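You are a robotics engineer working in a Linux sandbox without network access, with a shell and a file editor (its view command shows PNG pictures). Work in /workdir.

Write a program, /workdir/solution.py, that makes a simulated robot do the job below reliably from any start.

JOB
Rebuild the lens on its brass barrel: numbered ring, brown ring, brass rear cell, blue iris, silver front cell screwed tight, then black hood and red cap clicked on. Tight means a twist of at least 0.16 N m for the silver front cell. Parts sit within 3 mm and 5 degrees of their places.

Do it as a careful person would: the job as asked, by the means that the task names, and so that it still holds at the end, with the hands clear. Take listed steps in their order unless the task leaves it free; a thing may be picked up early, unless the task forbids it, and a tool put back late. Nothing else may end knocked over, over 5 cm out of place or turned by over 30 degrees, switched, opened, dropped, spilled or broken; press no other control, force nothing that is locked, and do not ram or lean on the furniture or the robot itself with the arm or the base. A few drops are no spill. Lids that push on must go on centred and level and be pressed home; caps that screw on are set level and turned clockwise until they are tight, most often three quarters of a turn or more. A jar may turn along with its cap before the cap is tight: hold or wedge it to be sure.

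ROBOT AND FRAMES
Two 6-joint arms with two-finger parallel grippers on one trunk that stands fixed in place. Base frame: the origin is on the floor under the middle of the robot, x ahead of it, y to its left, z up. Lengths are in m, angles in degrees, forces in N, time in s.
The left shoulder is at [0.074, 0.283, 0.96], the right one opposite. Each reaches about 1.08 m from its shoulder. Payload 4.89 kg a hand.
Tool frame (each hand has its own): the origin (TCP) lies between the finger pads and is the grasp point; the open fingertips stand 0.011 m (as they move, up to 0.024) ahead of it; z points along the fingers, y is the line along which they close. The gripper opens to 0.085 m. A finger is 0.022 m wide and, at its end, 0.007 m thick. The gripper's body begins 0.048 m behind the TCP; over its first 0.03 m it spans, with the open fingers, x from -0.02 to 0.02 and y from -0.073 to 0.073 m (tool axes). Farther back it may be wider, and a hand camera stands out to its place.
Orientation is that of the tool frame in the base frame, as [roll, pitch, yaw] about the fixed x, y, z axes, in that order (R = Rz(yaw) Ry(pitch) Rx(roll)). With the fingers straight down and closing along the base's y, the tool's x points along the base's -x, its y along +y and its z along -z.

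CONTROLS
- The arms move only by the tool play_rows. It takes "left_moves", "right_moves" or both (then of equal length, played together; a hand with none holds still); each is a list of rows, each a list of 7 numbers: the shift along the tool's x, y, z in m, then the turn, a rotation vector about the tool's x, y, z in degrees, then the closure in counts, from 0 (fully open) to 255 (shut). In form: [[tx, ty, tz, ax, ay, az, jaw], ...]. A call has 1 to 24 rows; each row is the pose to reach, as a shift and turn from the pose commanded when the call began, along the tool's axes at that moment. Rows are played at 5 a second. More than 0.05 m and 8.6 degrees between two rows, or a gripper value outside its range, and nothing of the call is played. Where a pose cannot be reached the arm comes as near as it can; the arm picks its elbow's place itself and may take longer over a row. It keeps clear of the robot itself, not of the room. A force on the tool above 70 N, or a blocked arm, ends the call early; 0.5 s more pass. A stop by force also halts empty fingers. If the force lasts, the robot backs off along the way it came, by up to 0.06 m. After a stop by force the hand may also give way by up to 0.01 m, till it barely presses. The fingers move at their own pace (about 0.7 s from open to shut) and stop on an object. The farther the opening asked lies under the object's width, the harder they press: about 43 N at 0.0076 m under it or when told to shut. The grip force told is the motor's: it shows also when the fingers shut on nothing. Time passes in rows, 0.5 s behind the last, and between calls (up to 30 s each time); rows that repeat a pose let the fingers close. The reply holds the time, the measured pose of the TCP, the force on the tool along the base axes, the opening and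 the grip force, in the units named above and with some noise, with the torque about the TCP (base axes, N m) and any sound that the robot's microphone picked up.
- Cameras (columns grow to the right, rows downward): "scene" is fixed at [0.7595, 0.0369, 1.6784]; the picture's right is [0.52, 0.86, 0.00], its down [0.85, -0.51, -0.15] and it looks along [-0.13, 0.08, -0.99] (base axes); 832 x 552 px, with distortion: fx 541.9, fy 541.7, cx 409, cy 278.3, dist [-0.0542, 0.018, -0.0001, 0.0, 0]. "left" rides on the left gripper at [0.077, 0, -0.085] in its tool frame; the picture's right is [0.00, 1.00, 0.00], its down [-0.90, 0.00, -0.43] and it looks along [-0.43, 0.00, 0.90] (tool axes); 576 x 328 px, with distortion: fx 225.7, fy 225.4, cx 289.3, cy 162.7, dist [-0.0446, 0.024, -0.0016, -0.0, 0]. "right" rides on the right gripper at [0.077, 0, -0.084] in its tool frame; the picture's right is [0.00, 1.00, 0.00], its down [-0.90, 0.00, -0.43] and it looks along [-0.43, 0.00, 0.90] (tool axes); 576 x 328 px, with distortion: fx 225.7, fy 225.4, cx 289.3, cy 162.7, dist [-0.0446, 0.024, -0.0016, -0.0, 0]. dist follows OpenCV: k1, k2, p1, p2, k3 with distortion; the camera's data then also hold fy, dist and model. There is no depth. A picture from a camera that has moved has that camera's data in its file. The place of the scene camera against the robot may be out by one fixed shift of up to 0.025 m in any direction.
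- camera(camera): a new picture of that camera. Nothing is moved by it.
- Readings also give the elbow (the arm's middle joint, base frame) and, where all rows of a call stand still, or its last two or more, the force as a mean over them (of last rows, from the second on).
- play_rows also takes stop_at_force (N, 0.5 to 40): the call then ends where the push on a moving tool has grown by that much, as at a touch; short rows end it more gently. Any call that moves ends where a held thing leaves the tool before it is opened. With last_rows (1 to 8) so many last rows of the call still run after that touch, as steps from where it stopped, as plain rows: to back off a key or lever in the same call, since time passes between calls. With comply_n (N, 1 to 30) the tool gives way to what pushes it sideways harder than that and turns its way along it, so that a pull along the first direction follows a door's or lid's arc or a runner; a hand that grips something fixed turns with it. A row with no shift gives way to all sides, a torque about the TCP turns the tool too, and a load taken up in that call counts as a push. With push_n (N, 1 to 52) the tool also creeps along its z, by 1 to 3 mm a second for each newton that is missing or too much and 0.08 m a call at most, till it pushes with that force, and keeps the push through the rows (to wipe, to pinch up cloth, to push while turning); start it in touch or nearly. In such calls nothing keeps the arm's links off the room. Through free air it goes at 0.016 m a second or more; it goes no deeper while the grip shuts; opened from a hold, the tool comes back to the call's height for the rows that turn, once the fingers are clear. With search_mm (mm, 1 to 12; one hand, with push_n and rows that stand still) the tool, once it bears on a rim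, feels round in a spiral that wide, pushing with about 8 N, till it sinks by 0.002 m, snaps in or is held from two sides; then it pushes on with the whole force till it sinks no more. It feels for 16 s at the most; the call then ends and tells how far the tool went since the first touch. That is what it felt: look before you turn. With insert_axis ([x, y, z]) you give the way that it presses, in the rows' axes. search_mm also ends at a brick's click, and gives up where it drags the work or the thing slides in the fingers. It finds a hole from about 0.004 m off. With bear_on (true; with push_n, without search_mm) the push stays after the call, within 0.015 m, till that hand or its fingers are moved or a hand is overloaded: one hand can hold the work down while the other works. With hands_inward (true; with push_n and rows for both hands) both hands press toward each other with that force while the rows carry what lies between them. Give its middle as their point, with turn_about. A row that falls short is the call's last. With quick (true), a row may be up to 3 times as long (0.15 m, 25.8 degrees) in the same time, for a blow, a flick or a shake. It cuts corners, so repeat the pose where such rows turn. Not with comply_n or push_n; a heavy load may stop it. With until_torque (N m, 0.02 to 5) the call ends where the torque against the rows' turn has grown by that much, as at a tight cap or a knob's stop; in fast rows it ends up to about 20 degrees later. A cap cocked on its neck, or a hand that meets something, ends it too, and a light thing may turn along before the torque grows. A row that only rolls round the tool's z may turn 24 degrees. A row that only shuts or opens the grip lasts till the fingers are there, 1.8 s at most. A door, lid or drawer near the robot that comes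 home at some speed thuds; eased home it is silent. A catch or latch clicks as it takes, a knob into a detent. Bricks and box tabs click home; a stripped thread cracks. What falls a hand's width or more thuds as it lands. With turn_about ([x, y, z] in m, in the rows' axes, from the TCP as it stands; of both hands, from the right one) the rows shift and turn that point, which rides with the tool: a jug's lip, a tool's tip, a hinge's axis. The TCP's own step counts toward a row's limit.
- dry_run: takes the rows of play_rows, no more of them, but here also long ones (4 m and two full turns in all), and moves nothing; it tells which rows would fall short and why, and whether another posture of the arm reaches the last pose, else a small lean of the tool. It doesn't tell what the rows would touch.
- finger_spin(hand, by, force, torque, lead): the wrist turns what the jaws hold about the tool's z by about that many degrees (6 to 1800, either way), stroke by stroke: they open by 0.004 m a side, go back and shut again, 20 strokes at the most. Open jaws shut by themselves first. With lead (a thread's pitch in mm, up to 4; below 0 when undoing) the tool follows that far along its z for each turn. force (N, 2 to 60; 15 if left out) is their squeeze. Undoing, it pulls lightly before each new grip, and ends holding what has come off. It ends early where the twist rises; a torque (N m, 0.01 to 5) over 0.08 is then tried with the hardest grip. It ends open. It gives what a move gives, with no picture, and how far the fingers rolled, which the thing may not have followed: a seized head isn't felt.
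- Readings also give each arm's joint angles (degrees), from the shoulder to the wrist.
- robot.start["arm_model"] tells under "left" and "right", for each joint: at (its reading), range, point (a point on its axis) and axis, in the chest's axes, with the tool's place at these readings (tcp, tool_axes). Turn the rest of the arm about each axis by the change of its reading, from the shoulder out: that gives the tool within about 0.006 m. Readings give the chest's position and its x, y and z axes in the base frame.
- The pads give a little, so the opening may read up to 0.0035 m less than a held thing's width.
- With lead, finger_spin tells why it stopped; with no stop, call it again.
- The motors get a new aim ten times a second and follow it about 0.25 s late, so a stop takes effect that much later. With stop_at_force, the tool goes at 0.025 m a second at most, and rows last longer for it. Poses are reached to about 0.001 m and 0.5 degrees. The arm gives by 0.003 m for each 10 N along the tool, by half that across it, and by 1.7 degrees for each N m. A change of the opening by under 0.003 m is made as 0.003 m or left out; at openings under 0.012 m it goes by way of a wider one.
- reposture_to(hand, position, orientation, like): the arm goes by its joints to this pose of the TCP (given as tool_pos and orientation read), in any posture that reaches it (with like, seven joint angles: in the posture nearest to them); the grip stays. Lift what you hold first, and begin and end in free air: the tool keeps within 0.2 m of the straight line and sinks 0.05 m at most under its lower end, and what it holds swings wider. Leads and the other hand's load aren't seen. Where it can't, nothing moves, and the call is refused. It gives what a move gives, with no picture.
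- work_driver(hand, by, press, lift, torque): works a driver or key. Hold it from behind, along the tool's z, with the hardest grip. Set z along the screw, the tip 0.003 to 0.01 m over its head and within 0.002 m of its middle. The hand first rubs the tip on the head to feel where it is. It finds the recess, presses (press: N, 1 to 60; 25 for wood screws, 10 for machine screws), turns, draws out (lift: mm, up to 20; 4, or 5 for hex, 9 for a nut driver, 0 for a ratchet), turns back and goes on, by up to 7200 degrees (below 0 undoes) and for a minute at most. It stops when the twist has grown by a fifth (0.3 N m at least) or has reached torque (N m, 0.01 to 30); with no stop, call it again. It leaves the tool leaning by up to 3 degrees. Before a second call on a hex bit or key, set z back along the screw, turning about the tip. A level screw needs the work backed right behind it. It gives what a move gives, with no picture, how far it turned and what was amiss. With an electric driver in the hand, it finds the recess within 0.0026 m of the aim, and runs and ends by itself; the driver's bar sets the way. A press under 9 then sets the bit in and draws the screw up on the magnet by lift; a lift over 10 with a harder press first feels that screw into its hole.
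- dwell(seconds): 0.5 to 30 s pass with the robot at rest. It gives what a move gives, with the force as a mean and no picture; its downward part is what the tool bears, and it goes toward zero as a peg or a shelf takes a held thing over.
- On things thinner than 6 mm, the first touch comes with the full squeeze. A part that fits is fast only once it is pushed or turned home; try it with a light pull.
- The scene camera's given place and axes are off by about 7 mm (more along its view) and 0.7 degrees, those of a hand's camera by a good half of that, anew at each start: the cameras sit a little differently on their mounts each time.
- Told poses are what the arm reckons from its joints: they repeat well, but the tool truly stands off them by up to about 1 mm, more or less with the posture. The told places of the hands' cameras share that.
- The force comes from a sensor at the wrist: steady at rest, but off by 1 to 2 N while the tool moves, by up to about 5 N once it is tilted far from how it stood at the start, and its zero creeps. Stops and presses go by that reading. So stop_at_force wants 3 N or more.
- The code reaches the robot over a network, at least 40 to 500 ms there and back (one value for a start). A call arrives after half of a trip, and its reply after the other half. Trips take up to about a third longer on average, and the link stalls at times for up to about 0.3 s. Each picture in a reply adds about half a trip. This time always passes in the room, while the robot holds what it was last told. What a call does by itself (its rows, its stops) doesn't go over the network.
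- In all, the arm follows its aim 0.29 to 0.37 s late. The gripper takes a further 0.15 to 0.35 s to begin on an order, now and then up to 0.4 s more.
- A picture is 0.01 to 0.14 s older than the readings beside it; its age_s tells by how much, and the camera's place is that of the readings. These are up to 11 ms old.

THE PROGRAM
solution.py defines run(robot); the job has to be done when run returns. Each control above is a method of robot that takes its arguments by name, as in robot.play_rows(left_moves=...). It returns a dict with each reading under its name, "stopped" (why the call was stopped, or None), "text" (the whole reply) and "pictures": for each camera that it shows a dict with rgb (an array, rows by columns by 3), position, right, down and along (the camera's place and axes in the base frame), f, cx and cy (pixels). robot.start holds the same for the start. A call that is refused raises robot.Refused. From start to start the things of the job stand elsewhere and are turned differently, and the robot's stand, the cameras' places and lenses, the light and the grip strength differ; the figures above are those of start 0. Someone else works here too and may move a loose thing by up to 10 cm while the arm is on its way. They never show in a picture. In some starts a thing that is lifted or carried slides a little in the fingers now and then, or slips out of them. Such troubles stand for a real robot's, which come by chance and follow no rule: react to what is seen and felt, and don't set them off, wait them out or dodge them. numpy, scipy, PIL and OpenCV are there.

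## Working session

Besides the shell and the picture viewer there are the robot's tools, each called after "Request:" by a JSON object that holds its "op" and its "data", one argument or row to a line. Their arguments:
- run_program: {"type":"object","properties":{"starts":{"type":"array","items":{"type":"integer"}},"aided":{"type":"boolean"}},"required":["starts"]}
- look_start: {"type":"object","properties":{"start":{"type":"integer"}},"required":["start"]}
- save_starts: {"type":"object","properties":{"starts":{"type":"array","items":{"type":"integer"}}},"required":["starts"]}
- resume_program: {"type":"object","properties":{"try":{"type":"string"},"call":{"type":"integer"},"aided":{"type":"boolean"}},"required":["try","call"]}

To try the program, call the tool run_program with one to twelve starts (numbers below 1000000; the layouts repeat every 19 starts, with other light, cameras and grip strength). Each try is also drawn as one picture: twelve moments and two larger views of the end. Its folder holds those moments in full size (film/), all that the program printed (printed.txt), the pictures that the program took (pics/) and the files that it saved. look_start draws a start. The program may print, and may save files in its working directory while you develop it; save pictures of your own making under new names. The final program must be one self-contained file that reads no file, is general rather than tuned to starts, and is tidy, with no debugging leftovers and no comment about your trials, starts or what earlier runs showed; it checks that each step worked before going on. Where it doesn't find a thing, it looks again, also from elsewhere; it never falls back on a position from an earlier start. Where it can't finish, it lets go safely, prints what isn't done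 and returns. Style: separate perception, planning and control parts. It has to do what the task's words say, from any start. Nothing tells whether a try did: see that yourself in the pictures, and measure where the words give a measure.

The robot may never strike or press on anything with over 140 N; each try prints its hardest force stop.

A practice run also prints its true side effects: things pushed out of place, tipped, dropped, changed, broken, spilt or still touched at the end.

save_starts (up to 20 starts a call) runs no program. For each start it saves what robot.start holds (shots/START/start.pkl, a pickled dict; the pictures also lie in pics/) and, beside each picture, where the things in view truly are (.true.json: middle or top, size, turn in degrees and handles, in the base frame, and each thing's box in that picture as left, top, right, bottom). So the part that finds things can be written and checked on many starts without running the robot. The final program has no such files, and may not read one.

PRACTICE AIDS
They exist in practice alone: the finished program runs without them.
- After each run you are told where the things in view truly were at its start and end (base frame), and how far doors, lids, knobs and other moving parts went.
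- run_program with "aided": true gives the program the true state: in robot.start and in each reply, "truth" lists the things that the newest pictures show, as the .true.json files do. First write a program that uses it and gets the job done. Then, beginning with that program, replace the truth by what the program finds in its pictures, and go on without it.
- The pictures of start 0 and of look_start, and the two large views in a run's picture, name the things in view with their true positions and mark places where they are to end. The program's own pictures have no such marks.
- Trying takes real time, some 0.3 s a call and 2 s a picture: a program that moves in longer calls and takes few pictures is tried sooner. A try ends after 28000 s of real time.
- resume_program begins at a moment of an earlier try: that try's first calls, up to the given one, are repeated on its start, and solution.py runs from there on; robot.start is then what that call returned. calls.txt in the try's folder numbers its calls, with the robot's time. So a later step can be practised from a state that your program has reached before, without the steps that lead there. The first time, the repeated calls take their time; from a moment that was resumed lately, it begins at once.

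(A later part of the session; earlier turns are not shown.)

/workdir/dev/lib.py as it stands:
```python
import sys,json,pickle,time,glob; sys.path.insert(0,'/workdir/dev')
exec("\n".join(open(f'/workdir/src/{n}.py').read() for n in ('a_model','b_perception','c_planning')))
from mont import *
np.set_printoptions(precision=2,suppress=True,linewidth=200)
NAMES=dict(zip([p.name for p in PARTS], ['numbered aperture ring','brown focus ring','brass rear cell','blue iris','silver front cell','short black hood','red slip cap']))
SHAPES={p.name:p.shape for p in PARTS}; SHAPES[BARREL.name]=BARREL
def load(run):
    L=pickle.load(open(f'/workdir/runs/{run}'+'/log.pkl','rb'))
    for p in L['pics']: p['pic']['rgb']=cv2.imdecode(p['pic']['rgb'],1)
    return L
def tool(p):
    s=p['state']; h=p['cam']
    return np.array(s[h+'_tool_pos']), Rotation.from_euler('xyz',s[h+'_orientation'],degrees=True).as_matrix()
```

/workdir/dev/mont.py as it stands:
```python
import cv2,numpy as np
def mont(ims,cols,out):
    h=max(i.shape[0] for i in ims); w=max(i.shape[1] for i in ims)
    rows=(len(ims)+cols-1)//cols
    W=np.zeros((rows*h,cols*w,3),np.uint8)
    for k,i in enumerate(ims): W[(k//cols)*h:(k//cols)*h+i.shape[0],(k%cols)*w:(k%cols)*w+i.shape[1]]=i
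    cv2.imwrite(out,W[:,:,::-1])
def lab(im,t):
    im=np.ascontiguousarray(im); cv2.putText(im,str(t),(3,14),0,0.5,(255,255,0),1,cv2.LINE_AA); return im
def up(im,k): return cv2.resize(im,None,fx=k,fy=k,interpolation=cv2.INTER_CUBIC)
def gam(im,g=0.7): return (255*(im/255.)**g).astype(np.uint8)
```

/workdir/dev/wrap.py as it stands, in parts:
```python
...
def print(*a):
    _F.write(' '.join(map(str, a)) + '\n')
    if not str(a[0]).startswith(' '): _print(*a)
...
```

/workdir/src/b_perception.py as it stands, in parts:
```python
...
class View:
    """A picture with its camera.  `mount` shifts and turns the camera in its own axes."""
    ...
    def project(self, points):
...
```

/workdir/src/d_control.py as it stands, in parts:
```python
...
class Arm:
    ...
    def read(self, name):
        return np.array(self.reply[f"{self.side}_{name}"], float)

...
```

View /workdir/runs/014_start0/film.png

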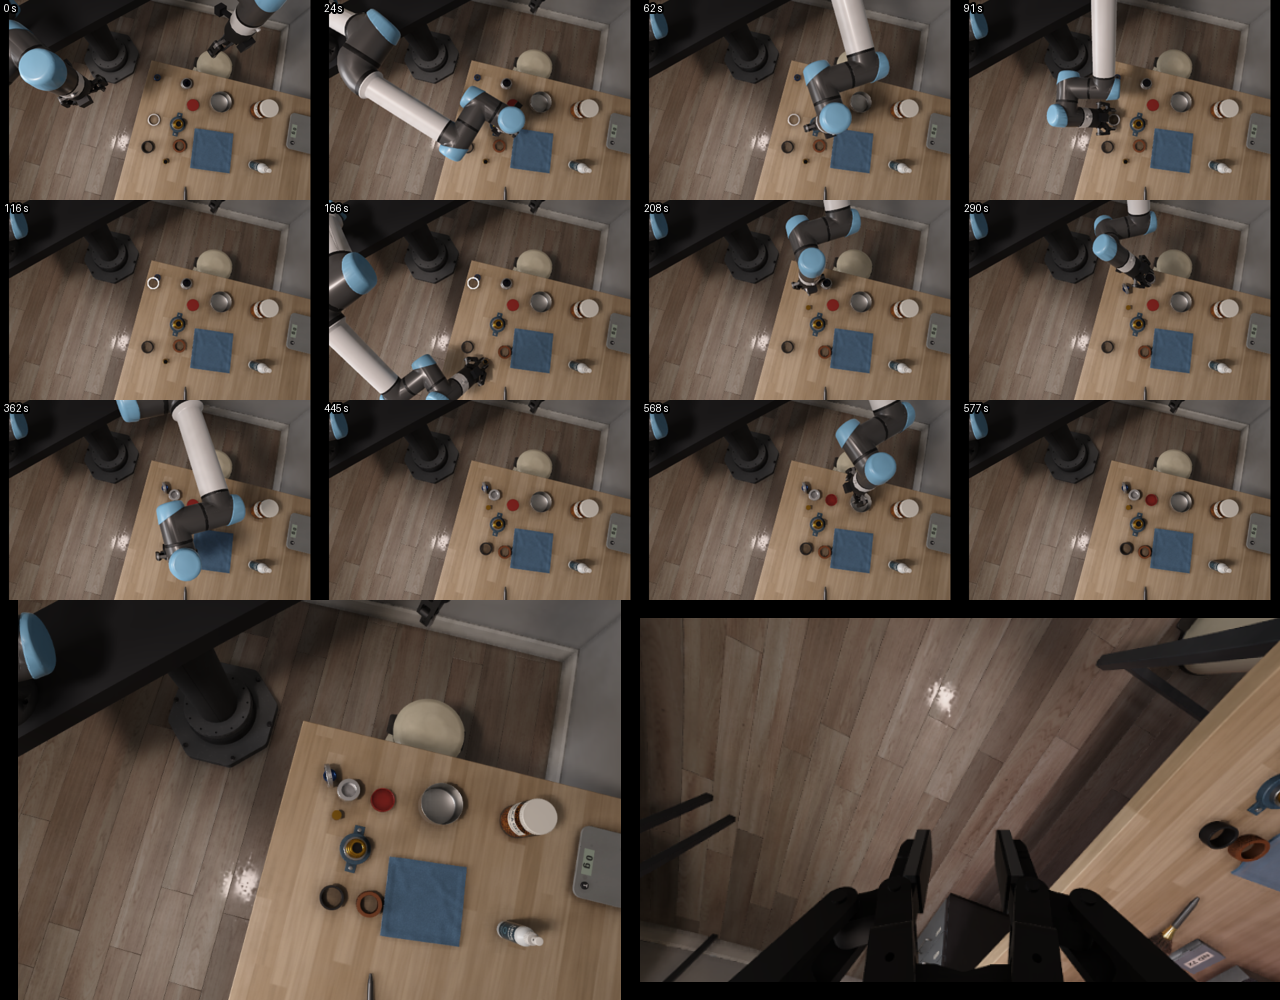

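```bash
cd /workdir && for s in 0 4 9; do grep -n -B5 'slipped' runs/014_start$s/log.txt | sed -e "s/{'stop_at_force': \([0-9]*\)}/sf\1/" -e 's/, /,/g' | cut -c1-260; echo; done
```

```text
102-   #49 t96 l 2x[0.0,0.0,0.0][0,0,0,255]  -> [708.8,26.3,764.7] [-179.8,39.9,-119.7] F [1.5,0.2,-0.1] M [0.05,0.19,0.19] w 54.9 42.1  
103- > put_down (numbered ring,P([661.13,91.05,772.96] y-60 t-50),L([652.09,106.72,740.22] l90 y300))
104-   #50 t98 l 4x[-56.7,0.2,-67.6][0,0,0,255]  -> [708.7,26.5,852.6] [-179.8,39.9,-119.7] F [1.2,-0.1,-1.3] M [0.16,0.11,0.15] w 54.9 39.8  
105-   #51 t100 l 7x[-0.1,0.1,0.0][0,40,0,255]  -> [708.6,26.5,853.1] [-180.0,-0.2,-119.8] F [0.3,0.1,-0.5] M [-0.01,0.03,0.01] w 54.9 39.6  
106-   #52 t103 l 18x[-32.4,73.3,1.3][0,0,120,255]  -> [670.1,79.3,851.6] [180.0,0.0,142.6] F [0.3,-0.4,0.1] M [0.06,0.04,0.01] w 22.4 2.0 stopped in row 14 (left hand): the held thing left the tool; the commanded pose is now the measured one 
107:numbered ring it slipped out of the fingers
--
128-   #64 t131 r 14x[25.9,-0.1,30.9][0,0,0,49] sf4 -> [872.8,63.9,798.5] [180.0,39.8,-74.9] F [0.0,0.2,0.1] M [0.01,-0.01,0.04] w 69.2 0.1  
129-   #65 t134 r 13x[22.2,0.3,26.7][0,0,0,49] sf4 -> [872.5,63.9,764.5] [-179.8,40.0,-75.0] F [0.1,-0.3,0.0] M [0.06,0.0,0.06] w 69.2 0.1  
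130-   #66 t137 r 2x[0.0,0.0,0.0][0,0,0,255]  -> [873.3,64.5,764.5] [-179.8,40.1,-75.0] F [0.1,-0.2,0.1] M [0.06,-0.01,0.06] w 56.4 42.0  
131- > put_down (brown ring,P([659.12,94.55,773.49] y-60 t-50),L([652.09,106.72,740.22] l90 y300))
132-   #67 t139 r 4x[-57.0,-0.6,-67.1][0,0,0,255]  -> [873.1,64.3,852.7] [-179.8,40.1,-75.0] F [-0.1,0.2,-0.3] M [0.05,-0.03,0.02] w 2.0 2.2 stopped in row 4 (right hand): the held thing left the tool; the commanded pose is now the measured one 
133:brown ring it slipped out of the fingers
--
155- > put_down (brass rear cell,P([667.43,139.36,766.3] y-105 t-50),L([672.09,156.72,740.22] l90 y255))
156-   #80 t167 r 4x[-56.5,-0.1,-67.4][0,0,0,255]  -> [898.6,-35.4,855.8] [179.9,39.9,-90.1] F [-0.2,0.3,-0.3] M [0.01,-0.05,0.01] w 21.6 42.6  
157-   #81 t169 r 7x[4.1,11.6,-3.5][0,40,0,255]  -> [886.9,-40.6,855.9] [179.9,0.1,-90.0] F [0.2,-0.4,-0.7] M [0.05,0.04,0.02] w 21.6 43.0  
158-   #82 t173 r 15x[-96.5,117.6,1.0][0,0,104,255]  -> [769.2,55.4,854.5] [-179.8,0.2,165.7] F [-0.2,-0.5,-0.8] M [0.09,-0.03,0.0] w 21.6 42.7  
159-   #83 t175 r 14x[119.5,55.5,0.8][0,0,91,255]  -> [726.4,91.5,854.6] [-179.9,0.3,127.1] F [0.1,-0.4,-0.6] M [0.07,0.01,0.01] w 0.0 34.6 stopped in row 6 (right hand): the held thing left the tool; the commanded pose is now the measured one 
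160:brass rear cell it slipped out of the fingers

216-   #139 t307 r 2x[0.0,0.0,0.0][0,0,0,255]  -> [910.7,-45.3,779.9] [-179.9,20.0,-90.1] F [0.1,-0.5,0.8] M [0.02,0.01,-0.02] w 56.3 45.7  
217- > put_down (brown ring,P([835.06,-9.04,766.86] y-60 t-50),L([830.5,-1.14,740.23] l0 y300))
218-   #140 t308 r 4x[-24.9,-0.2,-68.6][0,0,0,255]  -> [910.8,-45.3,852.4] [-180.0,20.0,-90.1] F [0.0,-0.6,0.0] M [0.03,-0.01,-0.03] w 56.3 45.6  
219-   #141 t310 r 4x[7.1,16.9,-2.6][0,20,0,255]  -> [894.1,-52.8,853.1] [-179.7,0.0,-90.0] F [0.4,-0.3,0.2] M [0.05,0.06,-0.01] w 56.3 45.7  
220-   #142 t314 r 22x[-43.7,58.9,1.3][0,0,150,255]  -> [849.5,-19.1,851.5] [180.0,0.2,155.5] F [0.6,-0.5,-0.1] M [0.09,0.11,0.01] w 0.0 0.0 stopped in row 17 (right hand): the held thing left the tool; the commanded pose is now the measured one 
221:brown ring it slipped out of the fingers
--
339-   #228 camera left pic 51
340-   #229 t515 l 13x[-17.4,-0.1,30.2][0,0,0,124] sf4 -> [909.5,-43.6,768.0] [-179.8,-30.1,-90.1] F [-0.9,-0.2,0.8] M [0.11,-0.13,0.11] w 43.7 0.0  
341-   #230 t516 l 2x[0.0,0.0,0.0][0,0,0,255]  -> [909.6,-43.6,768.1] [-179.8,-30.1,-90.1] F [-0.8,-0.1,0.9] M [0.11,-0.12,0.11] w 30.5 45.6  
342- > put_down (blue iris,P([889.78,16.06,768.19] y90 t-30),L([889.78,8.86,740.23] l90 y90))
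343-   #231 t518 l 4x[43.6,0.2,-76.2][0,0,0,255]  -> [909.8,-43.8,856.0] [179.8,-30.1,-89.9] F [-1.0,-0.6,-0.2] M [0.08,-0.15,0.1] w 0.0 33.6 stopped in row 4 (left hand): the held thing left the tool; the commanded pose is now the measured one 
344:blue iris it slipped out of the fingers

115-   #53 t112 l 2x[0.0,0.0,0.0][0,0,0,255]  -> [479.5,59.9,764.4] [-179.7,40.2,165.1] F [1.0,0.3,0.3] M [0.0,0.05,-0.09] w 56.0 37.7  
116- > put_down (numbered ring,P([513.86,38.59,773.16] y-75 t-50),L([509.18,56.07,740.42] l90 y285))
117-   #54 t114 l 4x[-56.3,0.4,-67.6][0,0,0,255]  -> [479.6,60.0,852.2] [-179.8,40.1,165.1] F [0.4,0.0,-1.0] M [0.0,-0.1,-0.08] w 56.0 37.3  
118-   #55 t116 l 7x[0.1,0.1,0.2][0,40,0,255]  -> [479.3,60.2,852.1] [180.0,0.0,164.9] F [-0.6,-0.4,-0.2] M [0.06,-0.08,-0.03] w 56.0 37.9  
119-   #56 t118 l 10x[-38.7,-11.8,0.7][0,0,60,255]  -> [497.2,49.1,852.1] [-180.0,-0.1,134.6] F [-0.6,-0.5,0.0] M [0.08,-0.09,-0.01] w 22.7 2.1 stopped in row 5 (left hand): the held thing left the tool; the commanded pose is now the measured one 
120:numbered ring it slipped out of the fingers
--
222-   #131 t302 r 13x[25.1,-0.1,29.9][0,0,0,151] sf4 -> [865.2,-145.8,803.9] [179.8,39.9,-135.0] F [-0.7,-1.2,-1.8] M [0.2,-0.15,0.01] w 34.7 0.1  
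223-   #132 t306 r 13x[22.9,0.2,27.6][0,0,0,151] sf4 -> [865.3,-145.2,767.9] [179.8,39.9,-135.0] F [-1.1,-1.5,-1.3] M [0.2,-0.17,0.01] w 34.7 0.0  
224-   #133 t308 r 2x[0.0,0.0,0.0][0,0,0,255]  -> [865.3,-145.2,767.9] [179.8,39.9,-135.1] F [-0.9,-1.7,-1.1] M [0.21,-0.15,0.03] w 21.6 37.7  
225- > put_down (brass rear cell,P([531.89,88.16,766.5] y45 t-50),L([519.18,75.45,740.42] l90 y45))
226-   #134 t309 r 4x[-56.6,-0.1,-67.3][0,0,0,255]  -> [865.2,-145.2,854.8] [179.8,39.8,-135.1] F [0.5,-1.6,-1.7] M [0.25,-0.02,0.09] w 0.0 30.2 stopped in row 4 (right hand): the held thing left the tool; the commanded pose is now the measured one 
227:brass rear cell it slipped out of the fingers
```

```bash
cd /workdir && cat > dev/t_turned.py <<'E'
exec(open('/workdir/dev/lib.py').read())
runs=sys.argv[2:]; name=sys.argv[1]
ims=[]
for run in runs:
    L=load(run)
    for i,p in enumerate(L['pics']):
        n=p['note']
        if not n or name not in n['part']: continue
        t=[t for t in p['truth'] or [] if t['name']==NAMES[n['part']]]
        v=View(p['pic']); cen=np.array(t[0]['centre'],float) if t else n['spot']
        c=v.project(cen)
        d=np.linalg.norm(v.position-cen); s=int(v.focal[0]*(SHAPES[n['part']].radius*1.5+0.012)/d)
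        im=cv2.getRectSubPix(p['pic']['rgb'],(2*s,2*s),tuple(map(float,c)))
        ims.append(lab(gam(cv2.resize(im,(200,200),interpolation=cv2.INTER_CUBIC)),f"{run[9:]} {i}{p['cam'][0]} l{n['lean']} t{t[0]['tilt'] if t else '?'} {np.linalg.norm((cen-n['spot'])[:2])*1e3:.0f}"))
mont(ims,10 if len(ims)>30 else 5,'/tmp/m.png'); print(len(ims))
E
python3 dev/t_turned.py rear 014_start0 014_start4 014_start9 014_start25
```

```text
15
```

View /tmp/m.png

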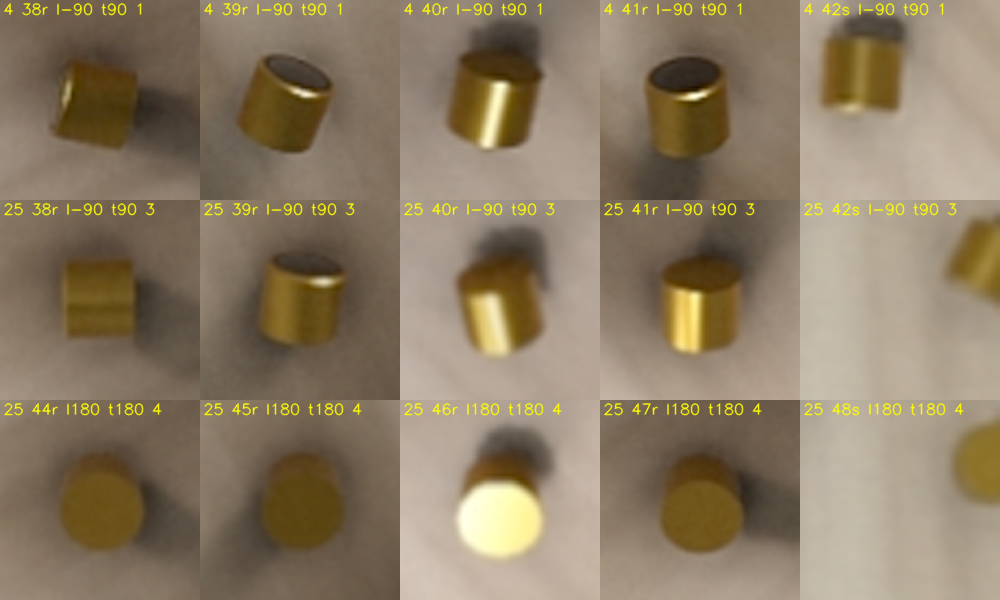

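```bash
cd /workdir && python3 dev/t_turned.py iris 014_start0 014_start4 014_start9 014_start25 && cp /tmp/m.png /tmp/m1.png && python3 dev/t_turned.py front 014_start0 014_start4 014_start9 014_start25 && cp /tmp/m.png /tmp/m2.png && python3 dev/t_turned.py ring 014_start0 014_start4 014_start9 014_start25 && cp /tmp/m.png /tmp/m3.png && python3 dev/t_turned.py hood 014_start0 014_start4 014_start9 014_start25 && cp /tmp/m.png /tmp/m4.png && python3 dev/t_turned.py cap 014_start0 014_start4 014_start9 014_start25 && cp /tmp/m.png /tmp/m5.png
```

```text
30
25
40
35
40
```

View /tmp/m1.png

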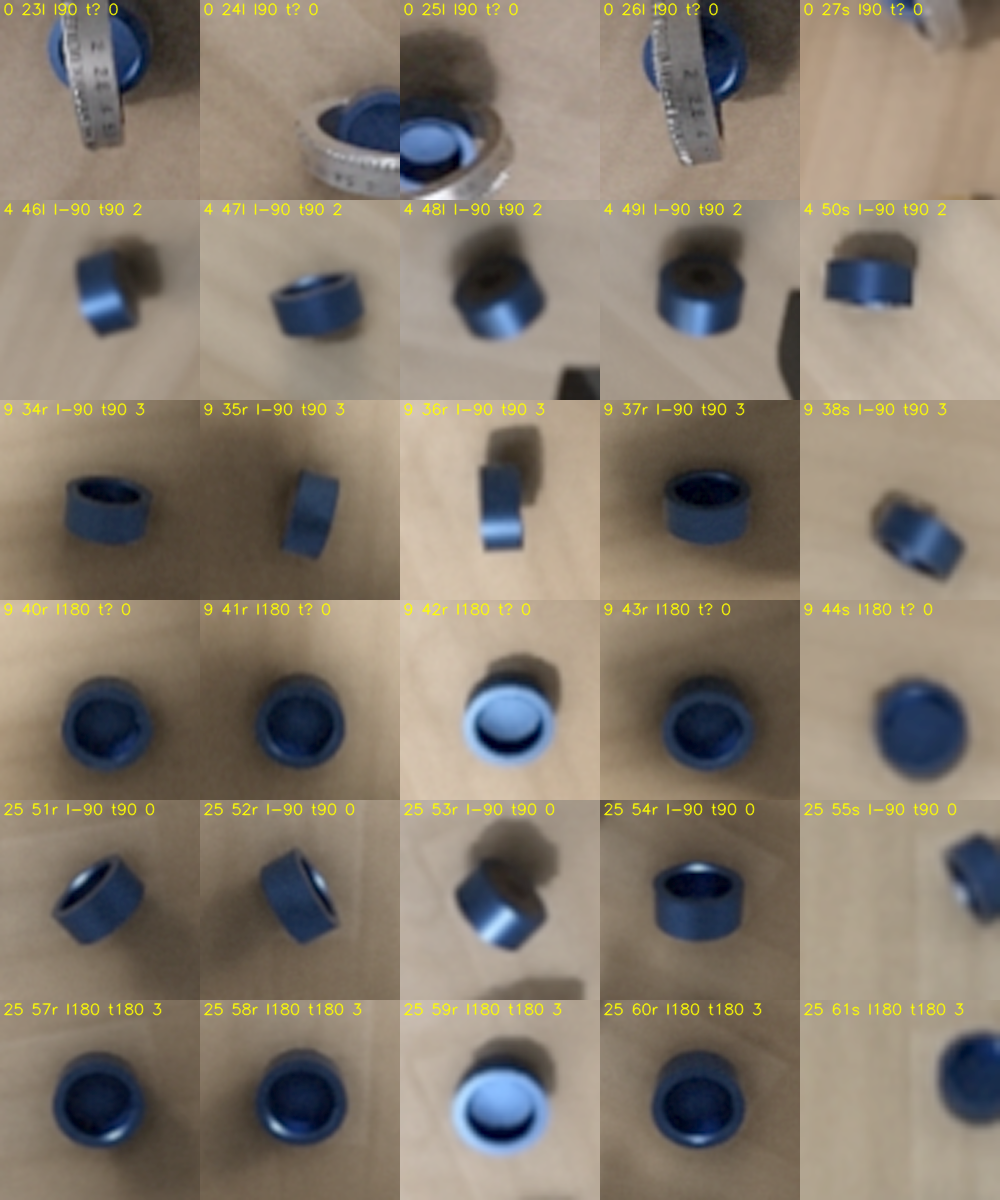

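View /tmp/m2.png

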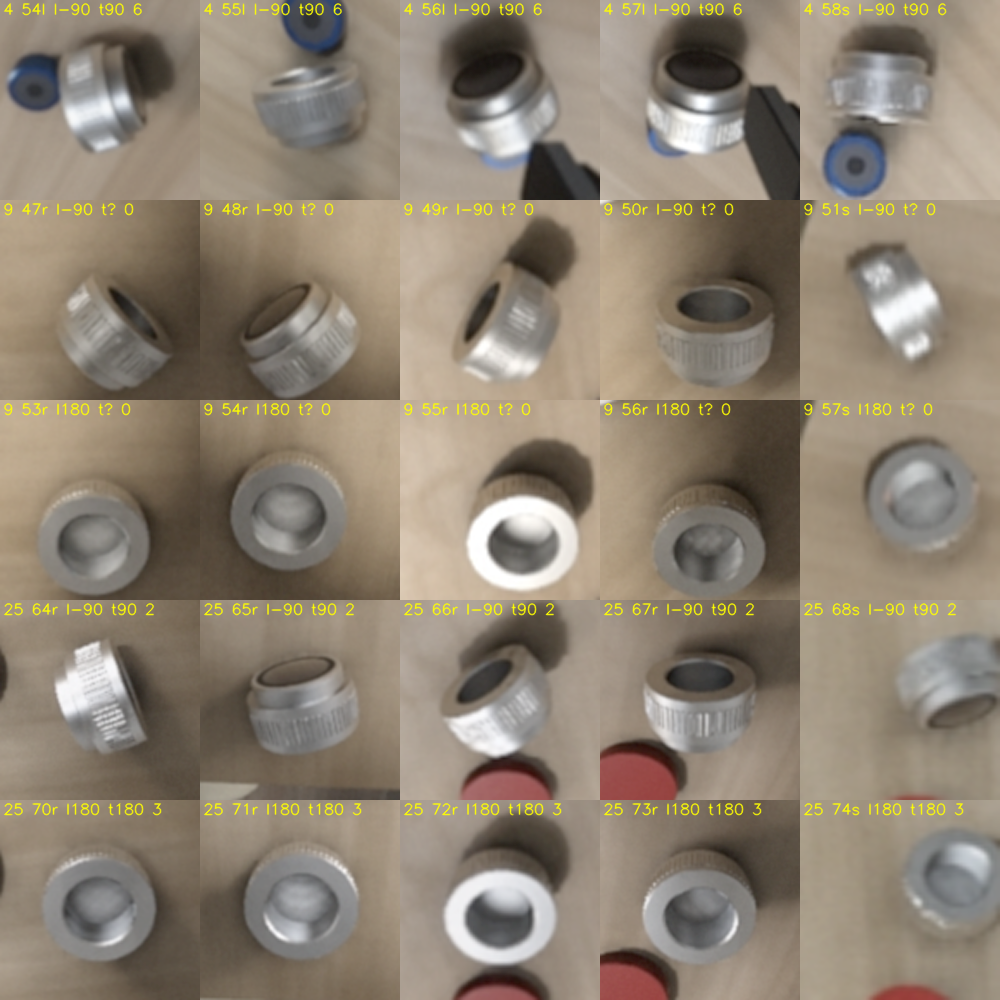

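View /tmp/m3.png

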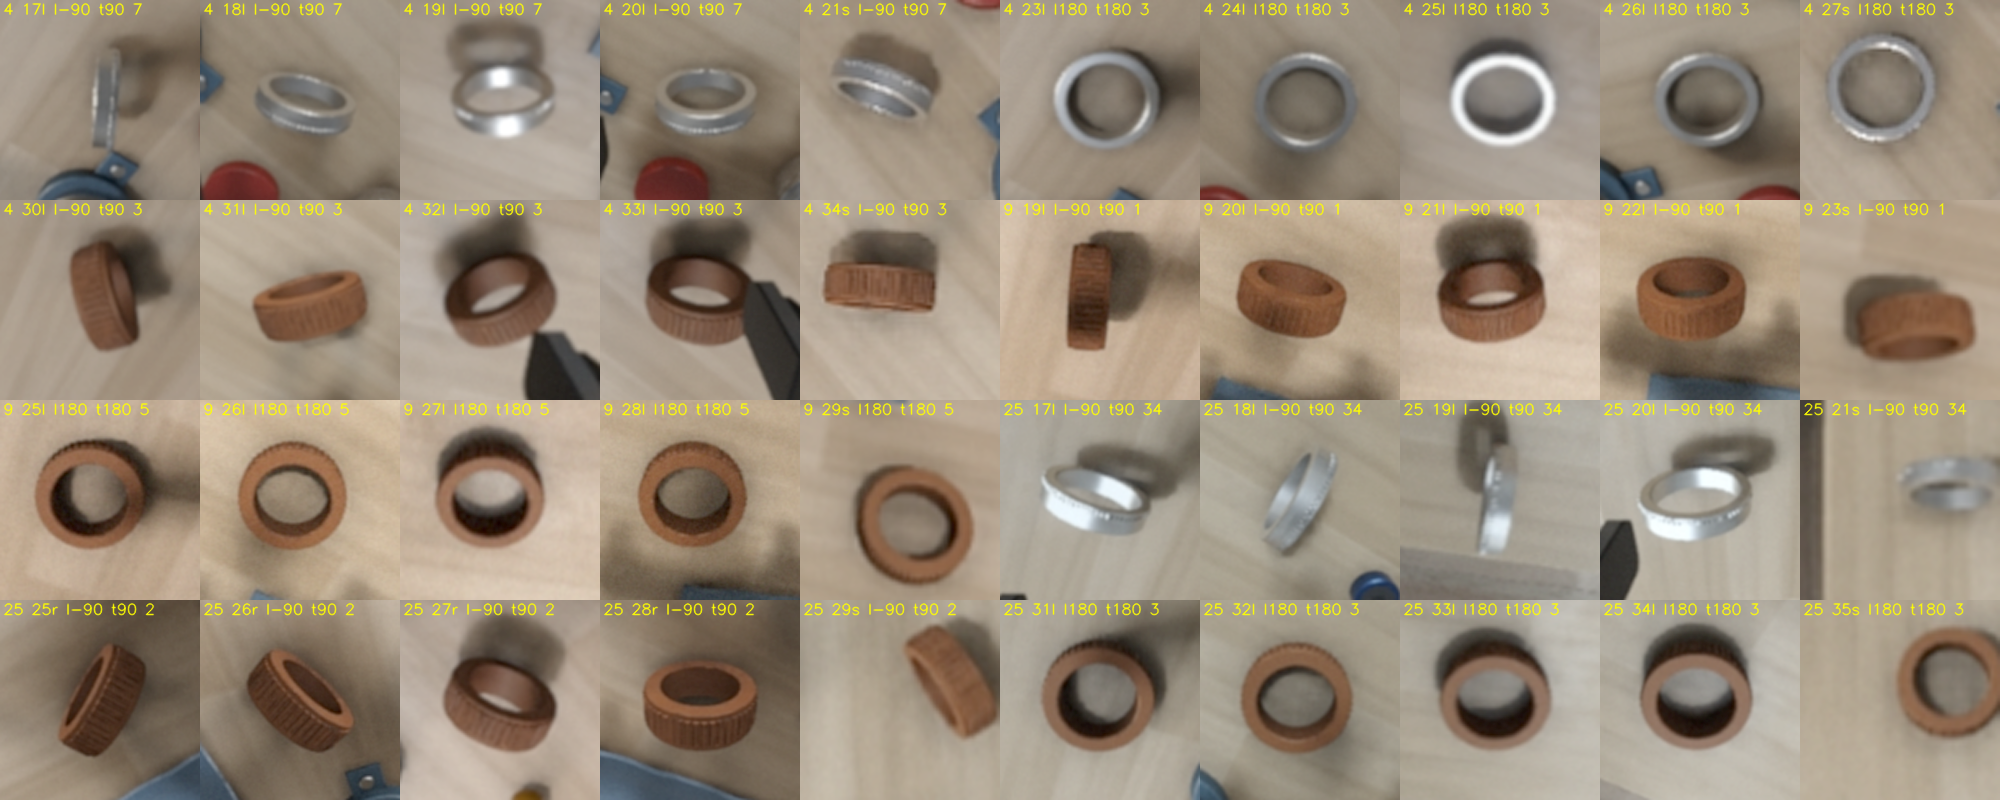

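View /tmp/m4.png

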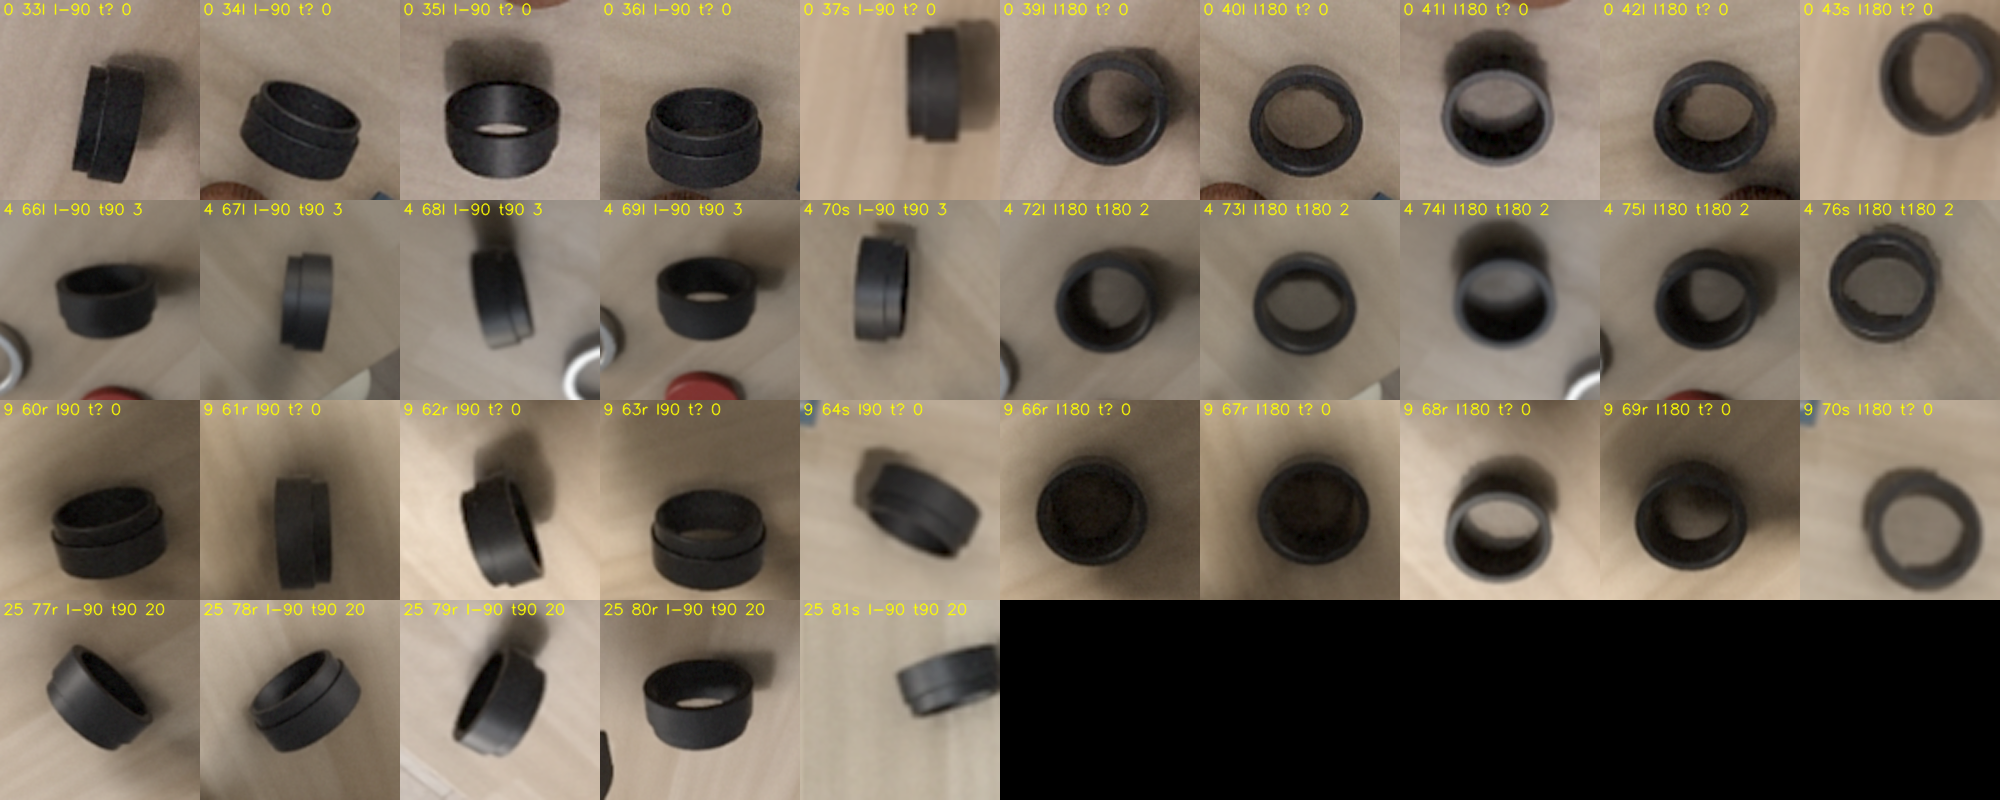

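View /tmp/m5.png

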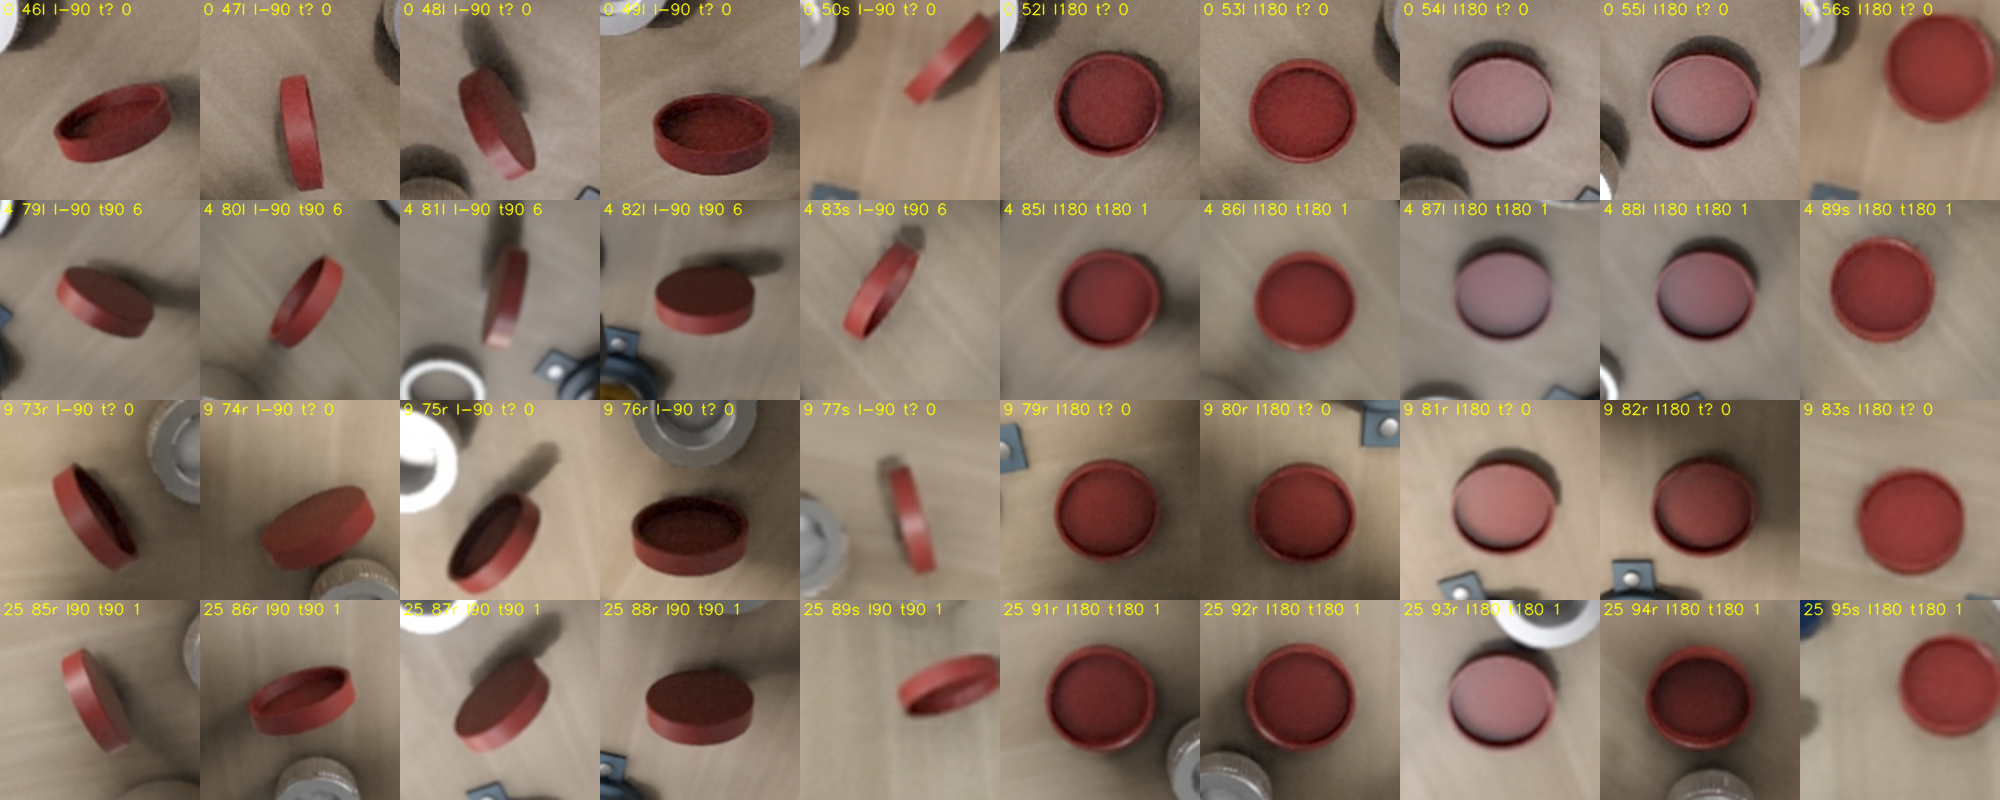

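```bash
cd /workdir
cat dev/t_held.py; python3 dev/t_held.py 2>&1 | tail -60
```

```text
exec(open('/workdir/dev/lib.py').read())
import os
out=[]
for d in sorted(glob.glob('/workdir/runs/01[23]_*')):
    L=load(os.path.basename(d)+'/../'+os.path.basename(d)) if 0 else pickle.load(open(d+'/log.pkl','rb'))
    for f in L['fits']:
        if f['name']!='find_held': continue
        p=L['pics'][f['pic']]; pos,R=tool(p)
        t=[t for t in p['truth'] if t['name']==NAMES[f['shape']]]
        if not t: continue
        t=t[0]; sh=SHAPES[f['shape']]
        true=np.array(t['centre'])-UP*sh.height/2
        exp=f['args'][0]; 
        dt=R.T@(true-exp)*1e3; ds=R.T@(f['res']['foot']-exp)*1e3 if f['res'] else np.full(3,np.nan)
        out.append((f['shape'],os.path.basename(d)[4:],f['pic'],dt,ds,t['tilt'],f['res'] and round(f['res']['lean'],1),f['res'] and round(f['res']['match'],2)))
seen=set()
for o in sorted(out,key=lambda o:o[0]):
    k=(o[0],o[1])
    if k in seen: continue
    seen.add(k); print('%-18s %-8s %3d'%o[:3],'true',np.round(o[3],1),'seen',np.round(o[4],1),*o[5:])
blue iris          start7    28 true [-0.4 -0.1 -0.2] seen [ 0.6 -0.  -0.7] 0 0.8 0.85
blue iris          start8    29 true [-0.5  0.3  0.8] seen [ 0.7  0.  -0.8] 0 1.0 0.95
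brass rear cell    start0    25 true [ 0.  -0.3  0.1] seen [ 1.   0.  -1.6] 0 0.6 0.99
brass rear cell    start5    23 true [ 0.7  0.8 -0.9] seen [ 1.3 -0.2 -1.6] 0 2.1 0.94
brass rear cell    start10   26 true [ 0.1 -0.2 -0.5] seen [ 0.4 -0.  -0.4] 0 0.8 0.95
brass rear cell    start11   23 true [-0.3 -0.6 -0.2] seen [ 1.3  0.2 -1.6] 0 0.8 0.98
brass rear cell    start16   28 true [-1.7 -0.6  0. ] seen [ 2.7 -0.  -4.3] 0 1.9 0.87
brass rear cell    start2    23 true [-0.2 -0.1  0.5] seen [ 1.   0.1 -1. ] 0 0.7 0.94
brass rear cell    start3    23 true [-0.6 -0.5  0.9] seen [-0.1 -0.   0.4] 0 1.1 0.97
brass rear cell    start4    26 true [ 0.5 -0.7 -0.1] seen [ 1.1  0.3 -0.1] 0 2.0 0.97
brass rear cell    start6    24 true [-1.  -0.5  1.2] seen [-0.4 -0.   0.8] 0 0.2 0.9
brass rear cell    start7    25 true [0.3 0.3 0.5] seen [ 1.8 -0.1 -2.7] 0 0.7 0.93
brass rear cell    start8    26 true [-0.4  0.6  0.6] seen [ 0.3 -0.2 -0.2] 0 0.8 1.0
brown ring         start0    20 true [-0.1 -0.   1. ] seen [-0.3 -0.   0.5] 1 0.6 0.84
brown ring         start4    23 true [-0.8 -0.4  0.9] seen [-0.2  0.1  0.5] 0 1.3 0.71
brown ring         start5    20 true [ 0.1  0.4 -0.4] seen [-0.9  0.   0.8] 0 0.9 0.82
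brown ring         start9    20 true [ 0.7 -0.2 -0.3] seen [ 0.2  0.2 -0.2] 0 0.9 0.82
brown ring         start1    20 true [-0.1 -0.6  0.6] seen [ 0.4  0.3 -0.3] 0 1.0 0.79
brown ring         start10   20 true [0.4 0.1 0.5] seen [ 0.6  0.1 -0.5] 0 0.2 0.79
brown ring         start11   20 true [-0.4 -0.5  0.1] seen [ 0.5  0.3 -0.7] 0 0.7 0.77
brown ring         start16   25 true [-1.7 -0.1  0.8] seen [ 1.3  0.  -1.2] 0 0.4 0.81
brown ring         start18   20 true [-0.3 -0.1 -0.2] seen [-0.   0.1  0.2] 0 0.7 0.88
brown ring         start2    20 true [ 0.3 -0.6  0.6] seen [ 0.5  0.1 -0.1] 0 0.3 0.78
brown ring         start3    20 true [ 0.4 -0.   1.3] seen [0.  0.  0.4] 0 0.7 0.85
brown ring         start6    20 true [-0.8 -0.5  1.1] seen [-0.6  0.1  0.9] 0 0.4 0.89
brown ring         start7    22 true [0.4 0.1 0.1] seen [ 0.3 -0.   0.4] 0 0.5 0.88
brown ring         start8    20 true [-1.6  0.   1.2] seen [-0.2  0.1  0. ] 0 0.8 0.84
numbered ring      start0    17 true [-0.1 -0.2  0.2] seen [nan nan nan] 0 None None
numbered ring      start4    17 true [-1.  -0.5  0.1] seen [ 1.3 -0.1 -2.5] 0 1.7 0.7
numbered ring      start5    17 true [ 0.7  0.4 -0.5] seen [ 0.4 -0.2 -0.7] 0 0.4 0.91
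numbered ring      start9    17 true [-0.5 -0.4  0.3] seen [ 1.5  0.2 -2.4] 0 0.3 0.85
numbered ring      start1    17 true [-0.2  0.3  0.8] seen [ 2.   0.2 -2.2] 0 0.8 0.84
numbered ring      start10   17 true [ 0.4 -0.5  0. ] seen [ 1.2 -0.2 -1. ] 0 1.0 0.82
numbered ring      start11   17 true [ 0.5 -0.2 -0.1] seen [ 2.1  0.3 -2.2] 0 0.4 0.89
numbered ring      start16   19 true [0.4 0.6 0.2] seen [ 1.6 -0.1 -1.4] 0 0.4 0.89
numbered ring      start18   17 true [ 0.3 -0.2 -1.2] seen [ 1.1  0.  -2.2] 0 0.7 0.9
numbered ring      start2    17 true [0.1 0.2 0.5] seen [ 2.2  0.  -2.4] 0 1.0 0.88
numbered ring      start3    17 true [0.6 0.1 1.2] seen [ 1.2  0.  -1. ] 0 0.1 0.92
numbered ring      start6    17 true [ 0.1 -0.1  1. ] seen [ 1.5  0.2 -1.5] 0 1.1 0.74
numbered ring      start7    17 true [0.5 0.3 0.5] seen [ 1.1 -0.  -1.4] 0 0.5 0.85
numbered ring      start8    17 true [-0.9 -0.4  0.6] seen [ 1.5  0.1 -2.2] 0 1.3 0.85
red cap            start0    37 true [ 0.1 -0.6 -0.2] seen [0.4 0.  0.1] 0 1.4 0.98
red cap            start10   38 true [ 0.7 -0.1  0.2] seen [ 0.7 -0.1  0. ] 0 1.3 0.96
red cap            start11   35 true [-0.4  0.2 -0.2] seen [ 0.9  0.1 -0.6] 0 1.9 0.89
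red cap            start2    35 true [ 0.1 -0.1 -0.4] seen [ 0.7 -0.1 -0.3] 0 1.5 0.95
red cap            start3    35 true [-1.2 -0.1  0.6] seen [-0.5 -0.   1.2] 0 2.1 0.93
red cap            start4    41 true [-0.1  0.1 -4.9] seen [-0.3 -0.1 -4.3] 0 2.9 0.95
red cap            start6    39 true [-0.3  0.5  0.8] seen [-0.1  0.   1. ] 0 1.0 0.94
red cap            start7    40 true [-0.4 -0.   0.3] seen [ 0.2 -0.1  0.3] 0 1.3 0.91
red cap            start8    38 true [-0.6  0.5  0.1] seen [-0.3 -0.   0.5] 0 1.5 0.9
silver front cell  start0    31 true [-0.1 -0.   0.3] seen [-0.1  0.  -0.2] 0 0.1 1.0
silver front cell  start5    32 true [0.5 0.8 0.2] seen [ 0.3 -0.1 -0.1] 0 0.1 1.0
silver front cell  start10   32 true [-0.2  0.8 -0.1] seen [ 0.3  0.2 -0.5] 1 0.6 1.0
silver front cell  start11   29 true [-0.4 -0.2  0.6] seen [ 0.9  0.2 -0.9] 1 0.4 1.0
silver front cell  start2    29 true [-0.3 -0.1  0.6] seen [ 0.1  0.1 -0.2] 0 0.2 1.0
silver front cell  start3    29 true [-1.4 -0.6  0.7] seen [-0.7  0.1  0.5] 0 0.1 1.0
silver front cell  start4    32 true [-0.2 -0.5  0.1] seen [-0.4  0.1  0.3] 0 0.2 1.0
silver front cell  start6    33 true [-0.9 -0.5  0.3] seen [-0.2  0.1  0.5] 0 0.4 1.0
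silver front cell  start7    33 true [-0.4  0.6  0.1] seen [ 0.1 -0.1 -0.2] 0 0.5 1.0
silver front cell  start8    32 true [-0.4  0.2  0.6] seen [-0.3 -0.1  0.3] 0 0.1 1.0
```

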